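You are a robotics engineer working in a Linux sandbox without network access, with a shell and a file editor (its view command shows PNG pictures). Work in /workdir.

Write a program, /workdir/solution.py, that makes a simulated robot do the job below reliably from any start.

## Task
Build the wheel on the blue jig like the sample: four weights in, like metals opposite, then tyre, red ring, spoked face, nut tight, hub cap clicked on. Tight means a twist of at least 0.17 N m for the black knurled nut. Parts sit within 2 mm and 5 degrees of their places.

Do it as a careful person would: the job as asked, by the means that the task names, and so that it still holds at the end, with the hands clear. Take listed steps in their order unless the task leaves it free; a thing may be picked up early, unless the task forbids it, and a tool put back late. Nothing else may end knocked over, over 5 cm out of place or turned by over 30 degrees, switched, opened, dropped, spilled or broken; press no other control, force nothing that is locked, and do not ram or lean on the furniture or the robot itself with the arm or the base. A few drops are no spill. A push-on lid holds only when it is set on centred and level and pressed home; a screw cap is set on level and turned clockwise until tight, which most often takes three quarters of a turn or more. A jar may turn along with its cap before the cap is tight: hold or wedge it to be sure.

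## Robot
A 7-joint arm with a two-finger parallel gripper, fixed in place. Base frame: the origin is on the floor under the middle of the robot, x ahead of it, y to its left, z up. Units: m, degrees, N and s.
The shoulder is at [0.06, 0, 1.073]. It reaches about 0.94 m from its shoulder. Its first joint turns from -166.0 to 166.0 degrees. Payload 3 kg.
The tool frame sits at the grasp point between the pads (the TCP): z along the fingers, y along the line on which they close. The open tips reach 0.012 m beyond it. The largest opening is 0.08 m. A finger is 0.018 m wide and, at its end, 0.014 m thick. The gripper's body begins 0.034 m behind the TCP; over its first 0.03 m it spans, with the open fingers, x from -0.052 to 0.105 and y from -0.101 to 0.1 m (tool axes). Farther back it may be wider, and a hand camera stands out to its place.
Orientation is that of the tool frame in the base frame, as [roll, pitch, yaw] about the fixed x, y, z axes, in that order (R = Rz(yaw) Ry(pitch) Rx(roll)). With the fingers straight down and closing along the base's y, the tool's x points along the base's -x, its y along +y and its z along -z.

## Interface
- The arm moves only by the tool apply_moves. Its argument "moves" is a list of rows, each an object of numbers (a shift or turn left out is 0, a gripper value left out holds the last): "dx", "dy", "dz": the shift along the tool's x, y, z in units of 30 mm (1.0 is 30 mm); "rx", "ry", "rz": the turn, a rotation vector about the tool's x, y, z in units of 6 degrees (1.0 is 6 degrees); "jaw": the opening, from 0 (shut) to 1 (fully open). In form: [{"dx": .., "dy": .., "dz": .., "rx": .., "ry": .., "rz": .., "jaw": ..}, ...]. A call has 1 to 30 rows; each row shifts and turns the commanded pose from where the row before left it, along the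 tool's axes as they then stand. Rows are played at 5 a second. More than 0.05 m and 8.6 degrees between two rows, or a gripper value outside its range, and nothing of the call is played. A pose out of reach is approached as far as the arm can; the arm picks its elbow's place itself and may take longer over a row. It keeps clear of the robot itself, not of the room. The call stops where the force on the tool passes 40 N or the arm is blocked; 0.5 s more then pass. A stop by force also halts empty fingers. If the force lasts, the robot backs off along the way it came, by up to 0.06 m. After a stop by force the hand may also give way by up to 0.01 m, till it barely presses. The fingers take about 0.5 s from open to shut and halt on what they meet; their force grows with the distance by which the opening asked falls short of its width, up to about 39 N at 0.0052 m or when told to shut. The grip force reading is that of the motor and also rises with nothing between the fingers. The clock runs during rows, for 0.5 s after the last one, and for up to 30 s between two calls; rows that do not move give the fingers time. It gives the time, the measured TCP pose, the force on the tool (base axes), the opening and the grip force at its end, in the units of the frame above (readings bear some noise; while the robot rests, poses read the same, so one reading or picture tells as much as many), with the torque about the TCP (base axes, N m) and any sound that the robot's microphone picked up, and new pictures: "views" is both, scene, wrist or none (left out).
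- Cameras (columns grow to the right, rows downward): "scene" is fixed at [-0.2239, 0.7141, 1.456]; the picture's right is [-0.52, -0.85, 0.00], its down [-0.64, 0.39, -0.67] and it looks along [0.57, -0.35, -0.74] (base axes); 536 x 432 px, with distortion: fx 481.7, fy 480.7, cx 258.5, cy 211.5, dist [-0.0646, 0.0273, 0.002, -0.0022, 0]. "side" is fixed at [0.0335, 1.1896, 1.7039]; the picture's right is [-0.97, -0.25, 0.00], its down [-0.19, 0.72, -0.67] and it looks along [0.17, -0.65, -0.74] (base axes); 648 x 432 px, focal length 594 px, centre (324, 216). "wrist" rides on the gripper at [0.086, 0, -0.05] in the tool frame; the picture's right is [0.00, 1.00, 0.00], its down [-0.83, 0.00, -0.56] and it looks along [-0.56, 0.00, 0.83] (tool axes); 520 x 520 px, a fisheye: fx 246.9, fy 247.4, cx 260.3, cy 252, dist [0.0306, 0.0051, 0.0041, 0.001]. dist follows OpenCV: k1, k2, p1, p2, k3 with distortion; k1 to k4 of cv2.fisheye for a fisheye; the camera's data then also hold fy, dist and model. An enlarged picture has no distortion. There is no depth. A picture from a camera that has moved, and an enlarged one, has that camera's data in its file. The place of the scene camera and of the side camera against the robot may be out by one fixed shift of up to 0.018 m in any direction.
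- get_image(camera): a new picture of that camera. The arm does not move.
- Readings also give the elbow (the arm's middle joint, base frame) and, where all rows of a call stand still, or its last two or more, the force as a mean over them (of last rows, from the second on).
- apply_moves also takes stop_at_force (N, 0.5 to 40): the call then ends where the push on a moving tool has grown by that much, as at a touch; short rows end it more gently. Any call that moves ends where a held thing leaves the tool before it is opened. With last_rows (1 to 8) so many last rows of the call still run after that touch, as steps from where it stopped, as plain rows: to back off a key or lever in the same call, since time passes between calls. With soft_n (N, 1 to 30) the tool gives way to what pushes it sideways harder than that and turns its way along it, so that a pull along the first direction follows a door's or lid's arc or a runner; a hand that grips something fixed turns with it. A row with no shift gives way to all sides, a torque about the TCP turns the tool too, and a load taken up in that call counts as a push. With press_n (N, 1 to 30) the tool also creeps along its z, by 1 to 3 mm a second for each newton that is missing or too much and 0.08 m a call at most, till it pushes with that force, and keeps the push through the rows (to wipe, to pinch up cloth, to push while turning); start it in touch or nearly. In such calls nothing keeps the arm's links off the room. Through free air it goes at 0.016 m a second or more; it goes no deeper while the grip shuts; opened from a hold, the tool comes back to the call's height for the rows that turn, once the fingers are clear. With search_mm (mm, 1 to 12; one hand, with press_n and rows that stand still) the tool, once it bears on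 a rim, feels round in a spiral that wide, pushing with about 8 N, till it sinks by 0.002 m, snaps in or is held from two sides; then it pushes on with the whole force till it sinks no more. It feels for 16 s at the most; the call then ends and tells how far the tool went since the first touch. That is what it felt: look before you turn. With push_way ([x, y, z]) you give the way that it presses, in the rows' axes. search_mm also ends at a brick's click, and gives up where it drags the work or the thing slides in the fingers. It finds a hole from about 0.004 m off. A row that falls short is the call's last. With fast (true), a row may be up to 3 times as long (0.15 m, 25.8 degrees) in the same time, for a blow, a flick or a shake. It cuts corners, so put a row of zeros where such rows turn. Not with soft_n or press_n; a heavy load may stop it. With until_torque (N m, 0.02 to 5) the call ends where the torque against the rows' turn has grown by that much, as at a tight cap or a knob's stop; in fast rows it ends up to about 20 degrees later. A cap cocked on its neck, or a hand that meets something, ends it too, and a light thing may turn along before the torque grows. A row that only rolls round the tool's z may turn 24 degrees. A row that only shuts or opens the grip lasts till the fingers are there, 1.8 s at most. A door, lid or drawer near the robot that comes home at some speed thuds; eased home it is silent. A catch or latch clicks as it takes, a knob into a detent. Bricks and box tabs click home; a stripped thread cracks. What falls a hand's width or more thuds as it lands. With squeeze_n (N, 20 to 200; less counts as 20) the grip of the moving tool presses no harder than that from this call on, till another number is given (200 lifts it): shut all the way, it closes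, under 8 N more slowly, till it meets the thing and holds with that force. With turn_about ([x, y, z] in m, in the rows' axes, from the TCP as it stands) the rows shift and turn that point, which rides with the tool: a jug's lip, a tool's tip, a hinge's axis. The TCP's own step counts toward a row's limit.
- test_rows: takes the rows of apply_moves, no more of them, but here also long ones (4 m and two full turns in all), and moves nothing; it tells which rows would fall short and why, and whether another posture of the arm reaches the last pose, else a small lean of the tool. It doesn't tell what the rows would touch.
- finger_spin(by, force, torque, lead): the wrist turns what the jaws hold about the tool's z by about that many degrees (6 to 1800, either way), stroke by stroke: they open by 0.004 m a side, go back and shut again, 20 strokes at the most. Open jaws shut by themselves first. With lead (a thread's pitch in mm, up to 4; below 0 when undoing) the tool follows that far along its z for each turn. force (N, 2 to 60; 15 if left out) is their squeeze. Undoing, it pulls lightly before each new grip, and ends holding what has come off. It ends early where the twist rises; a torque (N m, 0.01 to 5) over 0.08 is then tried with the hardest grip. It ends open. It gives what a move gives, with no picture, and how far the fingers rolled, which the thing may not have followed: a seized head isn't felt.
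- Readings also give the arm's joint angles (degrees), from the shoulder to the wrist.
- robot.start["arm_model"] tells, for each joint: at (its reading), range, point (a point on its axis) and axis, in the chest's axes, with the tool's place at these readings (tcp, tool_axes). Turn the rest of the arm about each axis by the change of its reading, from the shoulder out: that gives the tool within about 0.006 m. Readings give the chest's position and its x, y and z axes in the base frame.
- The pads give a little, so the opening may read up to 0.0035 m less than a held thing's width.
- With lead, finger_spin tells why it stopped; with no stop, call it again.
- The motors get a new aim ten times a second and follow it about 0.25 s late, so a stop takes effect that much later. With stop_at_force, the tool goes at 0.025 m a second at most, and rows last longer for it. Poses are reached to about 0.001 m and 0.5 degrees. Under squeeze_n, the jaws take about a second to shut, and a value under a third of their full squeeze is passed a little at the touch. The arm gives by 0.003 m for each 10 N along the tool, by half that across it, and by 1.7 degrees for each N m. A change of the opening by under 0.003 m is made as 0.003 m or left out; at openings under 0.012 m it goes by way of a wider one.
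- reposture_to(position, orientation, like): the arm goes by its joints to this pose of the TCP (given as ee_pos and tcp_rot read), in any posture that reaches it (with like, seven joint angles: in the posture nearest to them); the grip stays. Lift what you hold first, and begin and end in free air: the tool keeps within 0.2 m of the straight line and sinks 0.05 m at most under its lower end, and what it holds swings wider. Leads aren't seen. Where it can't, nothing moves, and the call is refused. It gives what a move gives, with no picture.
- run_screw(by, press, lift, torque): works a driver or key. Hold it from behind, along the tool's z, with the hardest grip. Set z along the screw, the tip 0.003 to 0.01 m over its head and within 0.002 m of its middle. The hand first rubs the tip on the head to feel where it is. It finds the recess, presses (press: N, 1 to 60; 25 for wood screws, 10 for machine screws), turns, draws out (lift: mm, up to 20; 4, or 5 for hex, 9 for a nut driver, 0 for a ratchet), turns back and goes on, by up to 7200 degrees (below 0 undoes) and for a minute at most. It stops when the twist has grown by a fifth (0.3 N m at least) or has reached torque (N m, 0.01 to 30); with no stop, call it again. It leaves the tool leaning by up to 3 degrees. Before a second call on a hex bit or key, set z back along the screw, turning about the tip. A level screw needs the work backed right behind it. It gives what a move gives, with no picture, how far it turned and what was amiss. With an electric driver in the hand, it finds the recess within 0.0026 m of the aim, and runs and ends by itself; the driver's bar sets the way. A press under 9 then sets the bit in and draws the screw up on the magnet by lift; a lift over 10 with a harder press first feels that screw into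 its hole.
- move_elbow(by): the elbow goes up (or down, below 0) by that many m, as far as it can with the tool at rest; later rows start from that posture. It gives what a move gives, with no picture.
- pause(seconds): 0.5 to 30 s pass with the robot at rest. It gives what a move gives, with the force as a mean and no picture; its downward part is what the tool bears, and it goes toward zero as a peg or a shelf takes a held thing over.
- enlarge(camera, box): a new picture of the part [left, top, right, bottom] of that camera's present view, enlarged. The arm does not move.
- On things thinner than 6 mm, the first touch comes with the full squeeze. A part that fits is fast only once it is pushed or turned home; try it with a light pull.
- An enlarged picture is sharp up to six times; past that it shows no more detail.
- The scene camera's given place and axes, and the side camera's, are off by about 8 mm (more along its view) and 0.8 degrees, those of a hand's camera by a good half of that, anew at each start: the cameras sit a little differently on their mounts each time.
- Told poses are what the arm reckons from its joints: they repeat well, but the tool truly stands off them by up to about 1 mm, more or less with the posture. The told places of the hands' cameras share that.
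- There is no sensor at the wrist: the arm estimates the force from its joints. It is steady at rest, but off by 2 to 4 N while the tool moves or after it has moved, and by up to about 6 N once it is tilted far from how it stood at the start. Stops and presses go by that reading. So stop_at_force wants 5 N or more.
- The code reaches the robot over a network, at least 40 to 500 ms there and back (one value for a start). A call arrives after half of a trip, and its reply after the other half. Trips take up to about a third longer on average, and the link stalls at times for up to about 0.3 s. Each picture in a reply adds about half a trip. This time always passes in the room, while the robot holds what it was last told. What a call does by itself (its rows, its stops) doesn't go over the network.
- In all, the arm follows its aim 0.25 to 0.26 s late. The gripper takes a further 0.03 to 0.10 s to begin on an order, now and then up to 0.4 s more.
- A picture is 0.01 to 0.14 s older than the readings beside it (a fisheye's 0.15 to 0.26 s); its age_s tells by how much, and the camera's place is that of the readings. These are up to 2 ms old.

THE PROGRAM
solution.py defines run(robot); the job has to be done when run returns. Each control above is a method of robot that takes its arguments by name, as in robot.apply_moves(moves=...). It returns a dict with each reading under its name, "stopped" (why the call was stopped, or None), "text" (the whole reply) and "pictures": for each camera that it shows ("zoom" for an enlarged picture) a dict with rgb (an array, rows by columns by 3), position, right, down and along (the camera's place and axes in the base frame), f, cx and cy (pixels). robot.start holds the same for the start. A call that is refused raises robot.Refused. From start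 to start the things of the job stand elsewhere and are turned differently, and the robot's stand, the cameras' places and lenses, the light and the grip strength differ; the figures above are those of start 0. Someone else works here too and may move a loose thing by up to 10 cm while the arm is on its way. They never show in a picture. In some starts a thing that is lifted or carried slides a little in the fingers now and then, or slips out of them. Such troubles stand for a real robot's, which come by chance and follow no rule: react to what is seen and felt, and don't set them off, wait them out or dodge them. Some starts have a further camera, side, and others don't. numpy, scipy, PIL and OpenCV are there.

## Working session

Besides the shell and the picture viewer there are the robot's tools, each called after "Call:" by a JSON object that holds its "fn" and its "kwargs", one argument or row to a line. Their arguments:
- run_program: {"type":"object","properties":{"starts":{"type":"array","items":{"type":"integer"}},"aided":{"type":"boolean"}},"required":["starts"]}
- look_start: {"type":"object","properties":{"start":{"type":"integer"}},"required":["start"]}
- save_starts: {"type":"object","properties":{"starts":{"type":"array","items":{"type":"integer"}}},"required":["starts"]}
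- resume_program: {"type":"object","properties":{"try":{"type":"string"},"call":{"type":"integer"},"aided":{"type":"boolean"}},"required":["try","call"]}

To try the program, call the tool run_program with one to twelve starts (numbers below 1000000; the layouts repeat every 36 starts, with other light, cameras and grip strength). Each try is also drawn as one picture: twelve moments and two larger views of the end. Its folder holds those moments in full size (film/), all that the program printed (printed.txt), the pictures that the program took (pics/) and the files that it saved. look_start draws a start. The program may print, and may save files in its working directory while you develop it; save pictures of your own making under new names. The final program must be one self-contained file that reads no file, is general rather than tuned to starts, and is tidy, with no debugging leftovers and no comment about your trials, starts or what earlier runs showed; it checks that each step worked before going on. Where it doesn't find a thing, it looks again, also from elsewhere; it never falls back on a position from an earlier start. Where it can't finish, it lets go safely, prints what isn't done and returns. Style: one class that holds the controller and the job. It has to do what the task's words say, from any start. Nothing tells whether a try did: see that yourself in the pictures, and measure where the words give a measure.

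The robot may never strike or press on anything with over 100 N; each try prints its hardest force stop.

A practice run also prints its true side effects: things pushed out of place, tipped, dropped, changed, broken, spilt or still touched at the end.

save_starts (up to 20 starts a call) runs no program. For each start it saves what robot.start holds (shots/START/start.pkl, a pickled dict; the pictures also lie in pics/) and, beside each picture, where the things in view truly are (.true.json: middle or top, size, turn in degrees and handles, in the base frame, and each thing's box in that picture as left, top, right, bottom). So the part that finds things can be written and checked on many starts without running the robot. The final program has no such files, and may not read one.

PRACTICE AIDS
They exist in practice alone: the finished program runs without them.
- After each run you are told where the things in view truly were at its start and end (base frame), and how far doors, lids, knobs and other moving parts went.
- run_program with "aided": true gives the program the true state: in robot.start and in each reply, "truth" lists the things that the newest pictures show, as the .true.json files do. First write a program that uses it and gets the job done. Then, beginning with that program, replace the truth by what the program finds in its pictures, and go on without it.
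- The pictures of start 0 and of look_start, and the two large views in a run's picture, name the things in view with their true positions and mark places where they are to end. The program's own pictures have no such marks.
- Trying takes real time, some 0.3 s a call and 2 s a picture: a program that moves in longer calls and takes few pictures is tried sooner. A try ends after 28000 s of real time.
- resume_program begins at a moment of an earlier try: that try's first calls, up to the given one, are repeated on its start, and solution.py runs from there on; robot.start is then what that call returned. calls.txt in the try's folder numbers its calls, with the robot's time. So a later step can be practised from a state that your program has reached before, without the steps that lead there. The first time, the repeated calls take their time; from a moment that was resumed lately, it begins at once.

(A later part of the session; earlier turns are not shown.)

```bash
cd /workdir && cat mk.sh && wc -l src/*.py && cat src/a_geo.py src/b_vis.py
```

```text
#!/bin/sh
cat src/a_geo.py src/b_vis.py src/c_map.py src/d_plan.py src/e_job.py src/z_${1:-dev}.py > solution.py
python3 -m pyflakes solution.py 2>/dev/null; python3 -c "import ast;ast.parse(open('solution.py').read())"
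  155 src/a_geo.py
  212 src/b_vis.py
  106 src/c_map.py
   91 src/d1.py
   10 src/d2.py
   87 src/d_plan.py
   51 src/dev.py
  489 src/e_job.py
  111 src/geo.py
   64 src/z_dev.py
    4 src/z_run.py
 1380 total
from collections import namedtuple
from types import SimpleNamespace

import cv2
import numpy as np
from scipy.optimize import least_squares
from scipy.spatial.transform import Rotation

MM = 0.001
UP = np.array([0.0, 0.0, 1.0])
BENCH = 0.75

# The arm: its shoulder and the lengths that decide its reach.
SHOULDER = np.array([0.06, 0.0, 1.073])
UPPER_ARM, FOREARM, WRIST_OFFSET, HAND_LENGTH = 0.3266, 0.3928, 0.088, 0.207

Pose = namedtuple("Pose", "at axes")
View = namedtuple("View", "picture at axes")
Shape = namedtuple("Shape", "circles walls solid radius height")


# ---------------------------------------------------------------- geometry

def unit(v):
    return v / np.linalg.norm(v, axis=-1, keepdims=True)


def heading(degrees):
    a = np.radians(degrees)
    return np.stack([np.cos(a), np.sin(a), np.zeros_like(a)], -1)


def azimuth(v):
    return np.degrees(np.arctan2(v[..., 1], v[..., 0]))


def apart(a, b):
    """The distance between two places, seen from above."""
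    return np.linalg.norm((a - b)[..., :2], axis=-1)


def turn(vector):
    """The rotation matrix of a rotation vector in degrees."""
    return Rotation.from_rotvec(np.asarray(vector, float), degrees=True).as_matrix()


def turn_between(a, b):
    """The rotation vector, in degrees along a's own axes, that takes the axes a to b."""
    return Rotation.from_matrix(a.T @ b).as_rotvec(degrees=True)


def upright(at, spin=0.0):
    return Pose(np.asarray(at, float), turn(spin * UP))


def tilt(pose):
    return float(np.degrees(np.arccos(np.clip(pose.axes[2, 2], -1.0, 1.0))))


def compose(a, b):
    return Pose(a.at + a.axes @ b.at, a.axes @ b.axes)


def inverse(a):
    return Pose(-a.at @ a.axes, a.axes.T)


def nudged(pose, step):
    """The pose shifted by step[:3] mm and turned by step[3:] degrees along its own axes."""
    return compose(pose, Pose(np.asarray(step[:3]) * MM, turn(step[3:])))


def bearing(p):
    return azimuth(p - SHOULDER)


def polar(angle, radius, z):
    return np.r_[(SHOULDER + radius * heading(angle))[:2], z]


def hand_axes(yaw, lean=0.0):
    """Fingers down, the camera's side toward yaw, the finger tips leaning that way."""
    return Rotation.from_euler("ZYX", [yaw, -lean, 180.0], degrees=True).as_matrix()


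def yaw_and_lean(axes):
    yaw = np.arctan2(axes[0, 1], -axes[1, 1])
    return np.degrees(yaw), np.degrees(np.arctan2(axes[2, 0], -axes[2, 2]))


def swing(p, yaw):
    """The hand's yaw as the last joint feels it: 180 has the camera on the robot's side."""
    return (yaw - bearing(p) - 46.0) % 360.0 + 46.0


def spare_reach(tool):
    """How much farther the arm could stretch with the tool at this pose."""
    flange = tool.at - HAND_LENGTH * tool.axes[:, 2] - SHOULDER
    along = flange @ tool.axes[:, 2]
    across = np.sqrt(max(flange @ flange - along ** 2, 0.0))
    return UPPER_ARM + FOREARM - float(np.hypot(across - WRIST_OFFSET, along))


def within_reach(tool):
    """The pose, drawn in toward the robot until the arm can take it."""
    while spare_reach(tool) < 4 * MM and apart(tool.at, SHOULDER) > 0.4:
        tool = Pose(tool.at - MM * heading(bearing(tool.at)), tool.axes)
    return tool


# ---------------------------------------------------------------- the parts

def turned(*outlines, holes=(), ragged=np.inf):
    """A round part from its (radius, height) outlines in mm; edges past `ragged` aren't fitted."""
    solid = np.zeros((800, 600), np.uint8)
    circles, walls = list(holes), []
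    for outline in outlines:
        mirrored = [(r or -1, z) for r, z in outline]
        cv2.fillPoly(solid, [np.int32(np.round(np.array(mirrored) * 10)) + (0, 10)], 1)
        circles += [(0, 0, r, z) for r, z in outline if 0 < r < ragged]
        walls += [(r, low, high) for (r, low), (same, high) in zip(outline, outline[1:])
                  if r == same and high > low + 2 and r < ragged]
    radius, height = np.concatenate(outlines).max(0) * MM
    return Shape(circles, walls, cv2.erode(solid, np.ones((3, 3))) > 0, radius, height)


POCKET_CIRCLE = 16.0
BARREL = turned([(0, 3), (29, 3), (29, 10), (24, 10), (24, 28), (23, 29), (7, 29), (7, 45), (4, 45),
                 (4, 65), (3, 66), (0, 66)],
                holes=[(*POCKET_CIRCLE * heading(a)[:2], 6.3, 29) for a in (0, 90, 180, 270)])
WEIGHT = turned([(0, 0), (5, 0), (6, 1), (6, 25), (5, 26), (0, 26)])
TYRE = turned([(25.8, 0), (42, 0), (44, 2), (44, 34), (42, 36), (25.8, 36), (24.3, 34.5), (24.3, 1.5)], ragged=40)
RING = turned([(21, 0), (23.8, 0), (23.8, 3.5), (29, 3.5), (29, 7.3), (28.4, 8), (21.6, 8), (21, 7.3)])
FACE = turned([(19, 0), (20.6, 0), (20.6, 3.7), (25, 3.7), (25, 8), (24.2, 9), (19, 9)],
              [(4.4, 0), (10, 0), (10, 8.6), (9.6, 9), (4.4, 9)])
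NUT = turned([(4.3, 0), (12, 0), (12, 10), (7, 10), (7, 13.1), (6.6, 13.5), (4.3, 13.5)])
CAP = turned([(0, 0), (9.2, 0), (10, 1), (10, 9.5), (8.5, 11), (0, 11)])
FOOT = BENCH + 16 * MM
TOP_OF_BARREL = upright(29 * MM * UP)
HERE = upright(np.zeros(3))
LYING = Pose(np.array([-13.0, 0.0, 6.0]) * MM, turn((0, 90, 0)))

# In mm. Over the barrel's foot: where a part's underside meets the wheel, is let go and ends.
# On the part: how high the finger tips grip it, how far beside its axis, and how wide it is there.
Kind = namedtuple("Kind", "name shape entry release seat tip side width")
KINDS = {
    "tyre": Kind("tyre", TYRE, 29.0, 20.0, 10.0, 25.0, 35.0, 25.0),
    "ring": Kind("red ring", RING, 46.0, 44.0, 42.5, 2.5, 0.0, 58.0),
    "face": Kind("spoked face", FACE, 66.0, 48.5, 46.7, 3.0, 0.0, 50.0),
    "nut": Kind("nut", NUT, 66.0, 62.0, 55.7, 2.5, 0.0, 24.5),
    "cap": Kind("hub cap", CAP, 69.2, 68.0, 65.7, 3.0, 0.0, 20.0),
    "brass": Kind("brass weight", WEIGHT, 29.0, 16.0, 15.0, 16.0, 0.0, 12.0),
    "steel": Kind("steel weight", WEIGHT, 29.0, 16.0, 15.0, 16.0, 0.0, 12.0),
}
THREAD_PITCH = 1.25


# ---------------------------------------------------------------- pictures

def view_of(picture, mount=np.zeros(6)):
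    """A picture with its camera's pose, corrected by the error of the camera's mount."""
    told = Rotation.from_matrix(np.stack([picture[k] for k in ("right", "down", "along")], 1))
    return View(picture, *nudged(Pose(np.asarray(picture["position"]), told.as_matrix()), mount))


def project(view, points):
    lens = view.picture
    q = (points - view.at) @ view.axes
    k = lens.get("dist")
    if lens.get("model") == "fisheye":
        r = np.hypot(q[..., 0], q[..., 1]) + 1e-9
        t = np.arctan2(r, q[..., 2])
        s = t * t
        xy = q[..., :2] * (t * (1 + s * (k[0] + s * (k[1] + s * (k[2] + s * k[3])))) / r)[..., None]
    else:
        xy = q[..., :2] / np.maximum(q[..., 2:], 1e-6)
        if k is not None:
            s = np.minimum((xy * xy).sum(-1, keepdims=True), 1.0)
            xy = xy * (1 + s * (k[0] + s * k[1]))
    return (lens["cx"], lens["cy"]) + xy * (lens["f"], lens.get("fy", lens["f"]))


def in_frame(view, pixels):
    height, width = view.picture["rgb"].shape[:2]
    return ((pixels > 3) & (pixels < (width - 4, height - 4))).all(-1)


def sample(image, pixels):
    """The image's values at a two-dimensional array of pixels."""
    return cv2.remap(image, np.float32(pixels), None, cv2.INTER_LINEAR)


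def is_inside(shape, pose, points):
    q = (points - pose.at) @ pose.axes / (0.1 * MM)
    rows = np.clip(np.int32(q[..., 2] + 10.5), 0, shape.solid.shape[0] - 1)
    columns = np.minimum(np.int32(np.hypot(q[..., 0], q[..., 1]) + 0.5), shape.solid.shape[1] - 1)
    return shape.solid[rows, columns]


def finger_thickness(z):
    """In mm, at z mm along the tool."""
    return np.interp(-z, (-12, 6, 24, 34), (14, 15.5, 26, 26))


def is_finger(tool, opening, points):
    x, y, z = np.moveaxis((points - tool.at) @ tool.axes / MM, -1, 0)
    depth = np.abs(y) - opening / MM / 2
    return (np.abs(x) < 10) & (z < 13) & (depth > 0.3) & (depth < finger_thickness(z) + 1)


def edges_of(shape, eye):
    """Points on a shape's edges and on its outline as seen from `eye`, and the edges' directions."""
    points, ways = [], []
    for x, y, r, z in shape.circles:
        angles = np.linspace(0, 360, int(30 + 2.5 * r), endpoint=False)
        points.append((x, y, z) + r * heading(angles))
        ways.append(heading(angles + 90))
    for r, low, high in shape.walls:
        half = np.degrees(np.arccos(min(r * MM / np.hypot(*eye[:2]), 1.0)))
        heights = np.arange(low + 0.7, high - 0.5, 1.0)[:, None]
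        for angle in azimuth(eye) + np.array([-half, half]):
            points.append(r * heading(angle) + heights * UP)
            ways.append(np.ones_like(heights) * UP)
    return np.concatenate(points) * MM, np.concatenate(ways)


def visible_edges(view, group, pose, is_screen):
    """The edges that show of a group of (shape, pose within the group), in the group's axes."""
    points, ways = [], []
    for shape, place in group:
        whole = compose(pose, place)
        on, along = edges_of(shape, (view.at - whole.at) @ whole.axes)
        points.append(place.at + on @ place.axes.T)
        ways.append(along @ place.axes.T)
    points, ways = np.concatenate(points), np.concatenate(ways)
    world = pose.at + points @ pose.axes.T
    steps = np.r_[np.arange(0.4, 6, 0.4), np.arange(6, 75, 1.0)] * MM
    rays = world[:, None] + unit(view.at - world)[:, None] * steps[:, None]
    hidden = is_screen(rays)
    for shape, place in group:
        hidden |= is_inside(shape, compose(pose, place), rays)
    shown = ~hidden.any(1) & in_frame(view, project(view, world))
    return points[shown], ways[shown]


def edge_pixels(view, pose, points, ways):
    """Where edge points lie in the picture, and the normals of their edges there."""
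    pixels = project(view, pose.at + points @ pose.axes.T)
    ahead = unit(project(view, pose.at + (points + 0.1 * MM * ways) @ pose.axes.T) - pixels)
    return pixels, ahead[:, ::-1] * (1, -1)


def slopes(rgb, blur):
    """The colour gradients along the columns and rows, and the strength from which one counts."""
    soft = cv2.GaussianBlur(np.float32(rgb), (0, 0), blur)
    across, down = (cv2.Sobel(soft, cv2.CV_32F, *way, scale=0.125) for way in ((1, 0), (0, 1)))
    return across, down, (1.2 + 0.022 * soft.mean(-1)) / np.sqrt(blur)


def best_shift(field, pixels, normals, reach):
    """The shift in the picture that lays the most model edges on like-directed picture edges."""
    steps = np.arange(-int(reach / 2), int(reach / 2) + 1) * 2
    shifts = np.stack(np.meshgrid(steps, steps), -1).reshape(-1, 2)
    shifts = shifts[np.hypot(*shifts.T) <= reach]
    doubled = np.stack([normals[:, 0] ** 2 - normals[:, 1] ** 2, 2 * normals.prod(1)], -1)
    scores = np.concatenate([(sample(field, block[:, None] + pixels) * doubled).sum((1, 2))
                             for block in np.array_split(shifts, len(shifts) // 4000 + 1)])
    return shifts[scores.argmax()], scores.max() / (len(pixels) + 20)


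def snap(gradients, pixels, normals, window):
    """For each edge point: how far along its normal the picture's edge lies, and how sure it is."""
    offsets = np.arange(-window - 1, window + 1.1, 0.5)
    across, down, floor = (sample(g, pixels[:, None] + normals[:, None] * offsets[:, None]) for g in gradients)
    nx, ny = normals[:, 0, None, None], normals[:, 1, None, None]
    strength = np.linalg.norm(across * nx + down * ny, axis=-1)
    askew = np.linalg.norm(across * ny - down * nx, axis=-1)
    sure = np.clip(strength ** 2 - 3 * askew ** 2, 0, None) / (strength ** 2 + floor ** 2 + 1e-6)
    before, at, after = strength[:, :-2], strength[:, 1:-1], strength[:, 2:]
    peaks = (at >= before) & (at > after)
    merit = peaks * sure[:, 1:-1] * np.exp(-0.5 * (offsets[1:-1] / window) ** 2)
    best = np.arange(len(pixels)), merit.argmax(1)
    bend = np.maximum(2 * at[best] - before[best] - after[best], 1e-6)
    fine = np.clip(0.25 * (after[best] - before[best]) / bend, -0.25, 0.25)
    return offsets[1:-1][best[1]] + fine, (peaks * sure[:, 1:-1])[best]


def fit_pose(view, group, guesses, spread, reach, is_screen):
    """Lays a group's edges on the picture. Returns its pose and the share of its edges found.

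    The search runs `reach` mm round each guess; `spread` tells how free the pose is along and
    about its own axes (mm, degrees); `is_screen` tells which points lie in something else.
    """
    rgb, spread = view.picture["rgb"], np.asarray(spread, float)
    across, down, floor = slopes(rgb, 2.0)
    field = np.stack([(across ** 2 - down ** 2).sum(-1), 2 * (across * down).sum(-1)], -1)
    field /= ((across ** 2 + down ** 2).sum(-1) + floor ** 2)[..., None]
    scale = view.picture["f"] * MM / np.linalg.norm(guesses[0].at - view.at)
    ranked = []
    for guess in guesses:
        points, ways = visible_edges(view, group, guess, is_screen)
        if len(points) >= 15:
            pixels, normals = edge_pixels(view, guess, points, ways)
            ranked.append((*best_shift(field, pixels, normals, reach * scale), guess, points, ways))
    gradients, found = slopes(rgb, 1.0), [(guesses[0], 0.0)]
    for shift, _, guess, points, ways in sorted(ranked, key=lambda entry: -entry[1])[:3]:
        step = np.zeros(6)
        for window in (0, 6, 5, 4, 3, 2, 2, 1.5):
            pose = nudged(guess, step)
            if window in (6, 3):
                points, ways = visible_edges(view, group, pose, is_screen)
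                if len(points) < 15:
                    break
            pixels, normals = edge_pixels(view, pose, points, ways)
            offsets, sure = snap(gradients, pixels, normals, window) if window else (normals @ shift, 1.0)
            moved = [edge_pixels(view, nudged(guess, step + d), points, ways)[0] for d in 0.01 * np.eye(6)]
            jacobian = 100 * ((moved - pixels) * normals).sum(-1).T * spread
            change = np.zeros(6)
            for _ in range(6):
                misses = (offsets - jacobian @ change) / (0.4 * window or np.inf)
                weighted = jacobian.T * sure / (1 + misses ** 2) ** 2 * 100 / len(points)
                change = np.linalg.solve(weighted @ jacobian + np.eye(6), weighted @ offsets - step / spread)
            step = step + change * spread
        else:
            found.append((nudged(guess, step), float((sure * (np.abs(offsets) < 1.2)).mean())))
    return max(found, key=lambda entry: entry[1])


def fit_mount(sightings):
    """The camera's mount error that makes sightings (told view, pose seen) of one upright thing agree."""
    def misses(x):
        thing, rows = upright(x[6:9] * MM, x[9]), [x[:6] / (4, 4, 10, 1, 1, 1), [(x[8] - FOOT / MM) / 0.5]]
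        for view, pose in sightings:
            camera = Pose(view.at, view.axes)
            seen = compose(nudged(camera, x[:6]), compose(inverse(camera), pose))
            twist = turn_between(thing.axes, seen.axes)
            twist[2] = (twist[2] + 45) % 90 - 45
            rows += [(compose(seen, TOP_OF_BARREL).at - compose(thing, TOP_OF_BARREL).at) / (0.3 * MM), twist / 0.15]
        return np.concatenate(rows)

    first = sightings[0][1]
    x = least_squares(misses, np.r_[np.zeros(6), first.at / MM, azimuth(first.axes[:, 0])], loss="soft_l1")
    return x.x[:6], upright(x.x[6:9] * MM, x.x[9]), float(np.abs(x.fun[7:]).max())


def resting_place(shape, pose):
    """The point that a standing or lying part rests on."""
    if tilt(pose) < 45:
        return pose.at
    return pose.at + pose.axes[:, 2] * shape.height / 2 - shape.radius * UP


def settled(view, shape, pose):
    """A fitted pose set level, and slid along the line of sight onto the bench if it is that near."""
    place = resting_place(shape, pose)
    if abs(place[2] - BENCH) < 2.2 * MM:
        sight = place + min(shape.height, 2 * shape.radius) * UP - view.at
        place = place + sight / sight[2] * (BENCH - place[2])
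    return upright(place) if tilt(pose) < 45 else compose(upright(place, azimuth(pose.axes[:, 2])), LYING)


def metal_of(view, pose):
    """Tells a weight's metal by the colour of its upper side."""
    height = WEIGHT.height if tilt(pose) < 45 else 2 * WEIGHT.radius
    patch = resting_place(WEIGHT, pose) + height * UP + 3 * MM * heading(np.arange(0, 360, 15))
    _, green, blue = np.log(sample(view.picture["rgb"], project(view, patch)[None])[0] + 4.0).T
    return "brass" if np.median(blue - green) < -0.25 else "steel"
```

```bash
cd /workdir && cat src/c_map.py src/d_plan.py
```

```text
# ---------------------------------------------------------------- the bench from above

WOOD, DARK, GREY, RED, GOLD, DULL, SEEN = range(7)
LEVELS = np.array([9, 16, 24, 34, 46, 60, 80, 110, 160]) * MM
MAP_CELL = 3 * MM

# How each part looks from above: heights to look at, and bands (inner and outer radius, colour).
LOOKS = {
    "tyre": ((36,), [(28, 41, DARK), (0, 22, DULL), (54, 62, WOOD)]),
    "ring": ((8,), [(22.5, 27.5, RED), (0, 16, DULL), (33, 38, WOOD)]),
    "face": ((9,), [(20, 24, GREY), (6, 9, GREY), (30, 35, WOOD)]),
    "nut": ((10,), [(5, 11, DARK), (17, 21, WOOD)]),
    "cap": ((11,), [(0, 8.5, GOLD), (16, 20, WOOD)]),
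    "brass": ((27, 9), [(0, 4, GOLD), (15, 19, WOOD)]),
    "steel": ((27, 9), [(0, 4, GREY), (15, 19, WOOD)]),
}


def ramp(x, zero, one):
    return np.clip((x - zero) / (one - zero), 0.0, 1.0)


def colour_classes(view):
    """For each pixel of a wrist picture: how far it is wood, dark, grey, red, gold, dull and usable."""
    logs = np.log(cv2.GaussianBlur(np.float32(view.picture["rgb"]), (0, 0), 0.6) + 4)
    red, blue, light = logs[..., 0] - logs[..., 1], logs[..., 2] - logs[..., 1], logs[..., 1]
    rows, columns = np.indices(light.shape)
    usable = (rows < 322) & (np.hypot(rows - view.picture["cy"], columns - view.picture["cx"]) < 250)
    brown = usable & (red > 0.15) & (blue < -0.15)
    if brown.sum() > 2000:
        red, blue = red - np.median(red[brown]) + 0.28, blue - np.median(blue[brown]) - 0.33
        light = light - np.median(light[brown])
    neutral = ramp(blue, -0.17, -0.08) * ramp(red, 0.2, 0.1) * ramp(blue, 0.35, 0.2)
    wood = ramp(np.abs(red - 0.27), 0.22, 0.15) * ramp(np.abs(blue + 0.33), 0.28, 0.2)
    dark = ramp(light, -0.3, -0.55) * ramp(blue, -0.26, -0.14)
    gold = ramp(blue - 0.25 * light, -0.55, -0.7) * ramp(red, 0.45, 0.35)
    hole = ramp(cv2.morphologyEx(light, cv2.MORPH_BLACKHAT, np.ones((19, 19))), 0.5, 0.7)
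    classes = wood * (1 - hole), dark, neutral * ramp(light, -0.45, -0.2), ramp(red, 0.6, 0.85), gold
    dull = np.maximum(wood, ramp(light, -0.3, -0.55))
    return np.float32(np.stack([*classes, dull, np.ones_like(dull)], -1) * usable[..., None])


def grid_under(views, cell, margin):
    places = np.array([view.at[:2] for view in views])
    xs, ys = (np.arange(low - margin, high + margin, cell) for low, high in zip(places.min(0), places.max(0)))
    return np.stack(np.meshgrid(xs, ys, [BENCH]), -1)[:, :, 0]


def mosaic(views, colours, grid, height, sharpness):
    """The colour classes on a level plane, steep and near views counting the most."""
    total = np.zeros(grid.shape[:2] + (SEEN + 1,), np.float32)
    for view, classes in zip(views, colours):
        near = np.ix_(np.abs(grid[:, 0, 1] - view.at[1]) < 0.3, np.abs(grid[0, :, 0] - view.at[0]) < 0.3)
        points = grid[near] + height * UP
        steep = unit(view.at - points)[..., 2:]
        total[near] += sample(classes, project(view, points)) * steep ** sharpness
    return total / (total[..., SEEN:] + 0.01 * 0.7 ** sharpness)


def candidates(views, kinds):
    """For each kind of part: (score, place) of the spots that look like it, the best first."""
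    colours, cell, found = [colour_classes(view) for view in views], 1.25, {}
    grid = grid_under(views, cell * MM, 0.2)
    for kind in kinds:
        heights, bands = LOOKS[kind]
        best = 0.0
        for height in heights:
            plane, score = mosaic(views, colours, grid, height * MM, 10), 1.0 if height == heights[0] else 0.85
            for inner, outer, colour in bands:
                radii = np.hypot(*np.indices((2 * int(outer / cell) + 1,) * 2) - int(outer / cell)) * cell
                band = np.float32((radii >= inner) & (radii <= outer))
                share = cv2.filter2D(plane[..., colour], -1, band / band.sum())
                score = score * (ramp(share, 0.15, 0.75) if colour == WOOD else share)
            best = np.maximum(best, cv2.GaussianBlur(np.float32(score), (0, 0), 1.0))
        peaks = (best > 0.12) & (best == cv2.dilate(best, np.ones((29, 29)))) & (apart(grid, SHOULDER) < 0.93)
        found[kind] = sorted(zip(best[peaks], grid[peaks]), key=lambda entry: -entry[0])
    return found


def bench_map(views, known):
    """Where the bench is, and how high things on it may stand: what no view sees wood through.

    The (place, radius) discs of known things are left out.
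    """
    colours = [colour_classes(view) for view in views]
    grid = grid_under(views, MAP_CELL, 0.25)
    ground = mosaic(views, colours, grid, 0.0, 6)
    wood = cv2.morphologyEx(np.uint8(ground[..., WOOD] > 0.6), cv2.MORPH_OPEN, np.ones((5, 5)))
    labels = cv2.connectedComponents(wood)[1]
    largest = np.uint8(labels == 1 + np.bincount(labels.ravel(), minlength=2)[1:].argmax())
    bench = np.zeros_like(wood)
    if largest.any():
        cv2.fillConvexPoly(bench, cv2.convexHull(cv2.findNonZero(largest)), 1)
    bench = cv2.erode(bench & (ground[..., SEEN] > 0.9), np.ones((5, 5))) > 0
    standing = bench & (mosaic(views, colours, grid, LEVELS[0], 10)[..., WOOD] < 0.45)
    for place, radius in known:
        standing &= apart(grid, place) > radius
    heights = np.float32(standing * LEVELS[1])
    for level, above in zip(LEVELS[1:], LEVELS[2:]):
        standing &= mosaic(views, colours, grid, level, 2)[..., WOOD] < 0.15
        heights[standing] = above
    return SimpleNamespace(grid=grid, heights=heights, room=room_round(heights > 0),
                           elbow_room=room_round((heights > 0) | ~bench),
                           skyline=cv2.dilate(np.minimum(heights, 0.08), np.ones((9, 9))))


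def bluest_spot(views):
    """The place within reach that the most views show as a blue patch, and how clearly."""
    steps = np.arange(-1, 1, 4 * MM)
    grid = np.stack(np.meshgrid(steps + SHOULDER[0], steps, [BENCH + 8 * MM]), -1)[:, :, 0]
    votes = np.zeros(grid.shape[:2], np.float32)
    for view in views:
        red, green, blue = np.float32(sample(view.picture["rgb"], project(view, grid))).transpose(2, 0, 1)
        votes += (blue > 1.9 * red + 10) & (blue > 1.25 * green) & ((grid - view.at) @ view.axes[:, 2] > 0)
    votes = cv2.GaussianBlur(votes, (0, 0), 8) * (apart(grid, SHOULDER) < 0.92)
    best = np.unravel_index(votes.argmax(), votes.shape)
    return grid[best], float(votes[best])


def map_values(bench, layer, points):
    """A layer of the bench map under some points."""
    cells = np.int32(np.round((points[..., :2] - bench.grid[0, 0, :2]) / MAP_CELL))
    cells = np.clip(cells, 0, np.array(layer.shape[::-1]) - 1)
    return layer[cells[..., 1], cells[..., 0]]


def room_round(mask):
    """For each cell of the bench map, how far the nearest cell of the mask is."""
    return cv2.distanceTransform(np.uint8(~mask), cv2.DIST_L2, 5).clip(0, 1000) * MAP_CELL


# ---------------------------------------------------------------- the hand's shape and its grips

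def finger_points(opening):
    return MM * np.array([(x, side * (opening / MM / 2 + share * finger_thickness(z)), z)
                          for z in (12, 7, 1, -6, -13, -20, -28) for x in (-9, -4.5, 0, 4.5, 9)
                          for side in (-1, 1) for share in (0, 0.33, 0.67, 1)
                          if z == 12 or abs(x) == 9 or share in (0, 1)])


BODY = MM * np.array(
    [(x, y, z) for y in range(-100, 101, 10) for x, z in ((-18, -34), (0, -34), (18, -34), (-30, -50),
                                                          (30, -50), (-32, -90), (32, -90))]
    + [(x, y, z) for y in (-16, 0, 16) for x, z in ((-38, -45), (-52, -45), (-52, -70), (55, -65),
                                                    (75, -62), (88, -56), (99, -52), (105, -62))]
    + [(*(50 * heading(a)[:2]), z) for a in range(0, 360, 30) for z in (-110, -150)])


def lowest_edge(lean):
    """Where the finger tips' lowest edge lies from the TCP, with the hand at yaw 0."""
    return hand_axes(0, lean) @ np.array([-9 * np.sign(lean), 0, 12]) * MM


def grips_on(kind):
    """Tool poses, in a standing part's own axes, that hold it; each with its cost."""
    shifts = (0, -2.5, 2.5, -4.5, 4.5) if kind.shape is WEIGHT else (0,)
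    return [(Pose(np.array([shift * MM, side * MM, kind.tip * MM - lowest_edge(lean)[2]]), hand_axes(0, lean)),
             (lean / 12) ** 2 + (lean < 0) + (shift / 4) ** 2)
            for lean in (0, -15, 10, 17, 24, 30, 35, 40) for shift in shifts for side in {kind.side, -kind.side}]


def grips_on_lying():
    """The same for a weight on its side; those that lean far can stand it up."""
    return [(compose(inverse(LYING), Pose(np.array([3 * MM, 0, 1.5 * MM - lowest_edge(lean)[2]]),
                                          hand_axes(yaw, lean))), 0.0)
            for yaw in (0, 180) for lean in (0, 20, 35, -26, -31, 45, 50)]


def all_round(place, step=6):
    return [upright(place, spin) for spin in range(0, 360, step)]


def middle(part):
    return part.pose.at + part.pose.axes[:, 2] * part.kind.shape.height / 2


def posts_of(shape, pose):
    """Upright cylinders (x, y, radius, top) that take in a part."""
    if tilt(pose) > 45:
        return [(*(pose.at + pose.axes[:, 2] * along * MM)[:2], 7 * MM, pose.at[2] + 6 * MM) for along in (4, 13, 22)]
    steps = {BARREL.height: [(58, -6), (37, 6), (29, 10), (24, 29), (7, 45), (4, 66)],
             TYRE.height: [(48, 36)], NUT.height: [(12.3, 10), (7, 13.5)]}
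    return [(*pose.at[:2], r * MM, pose.at[2] + z * MM)
            for r, z in steps.get(shape.height, [(shape.radius / MM, shape.height / MM)])]


def can_reach(tool):
    yaw, _ = yaw_and_lean(tool.axes)
    outward = np.degrees(np.arctan2(tool.axes[:, 2] @ heading(bearing(tool.at)), -tool.axes[2, 2]))
    return (spare_reach(tool) > 3 * MM and 72 < swing(tool.at, yaw) < 378
            and outward < min(46, 80 * apart(tool.at, SHOULDER) - 12))
```

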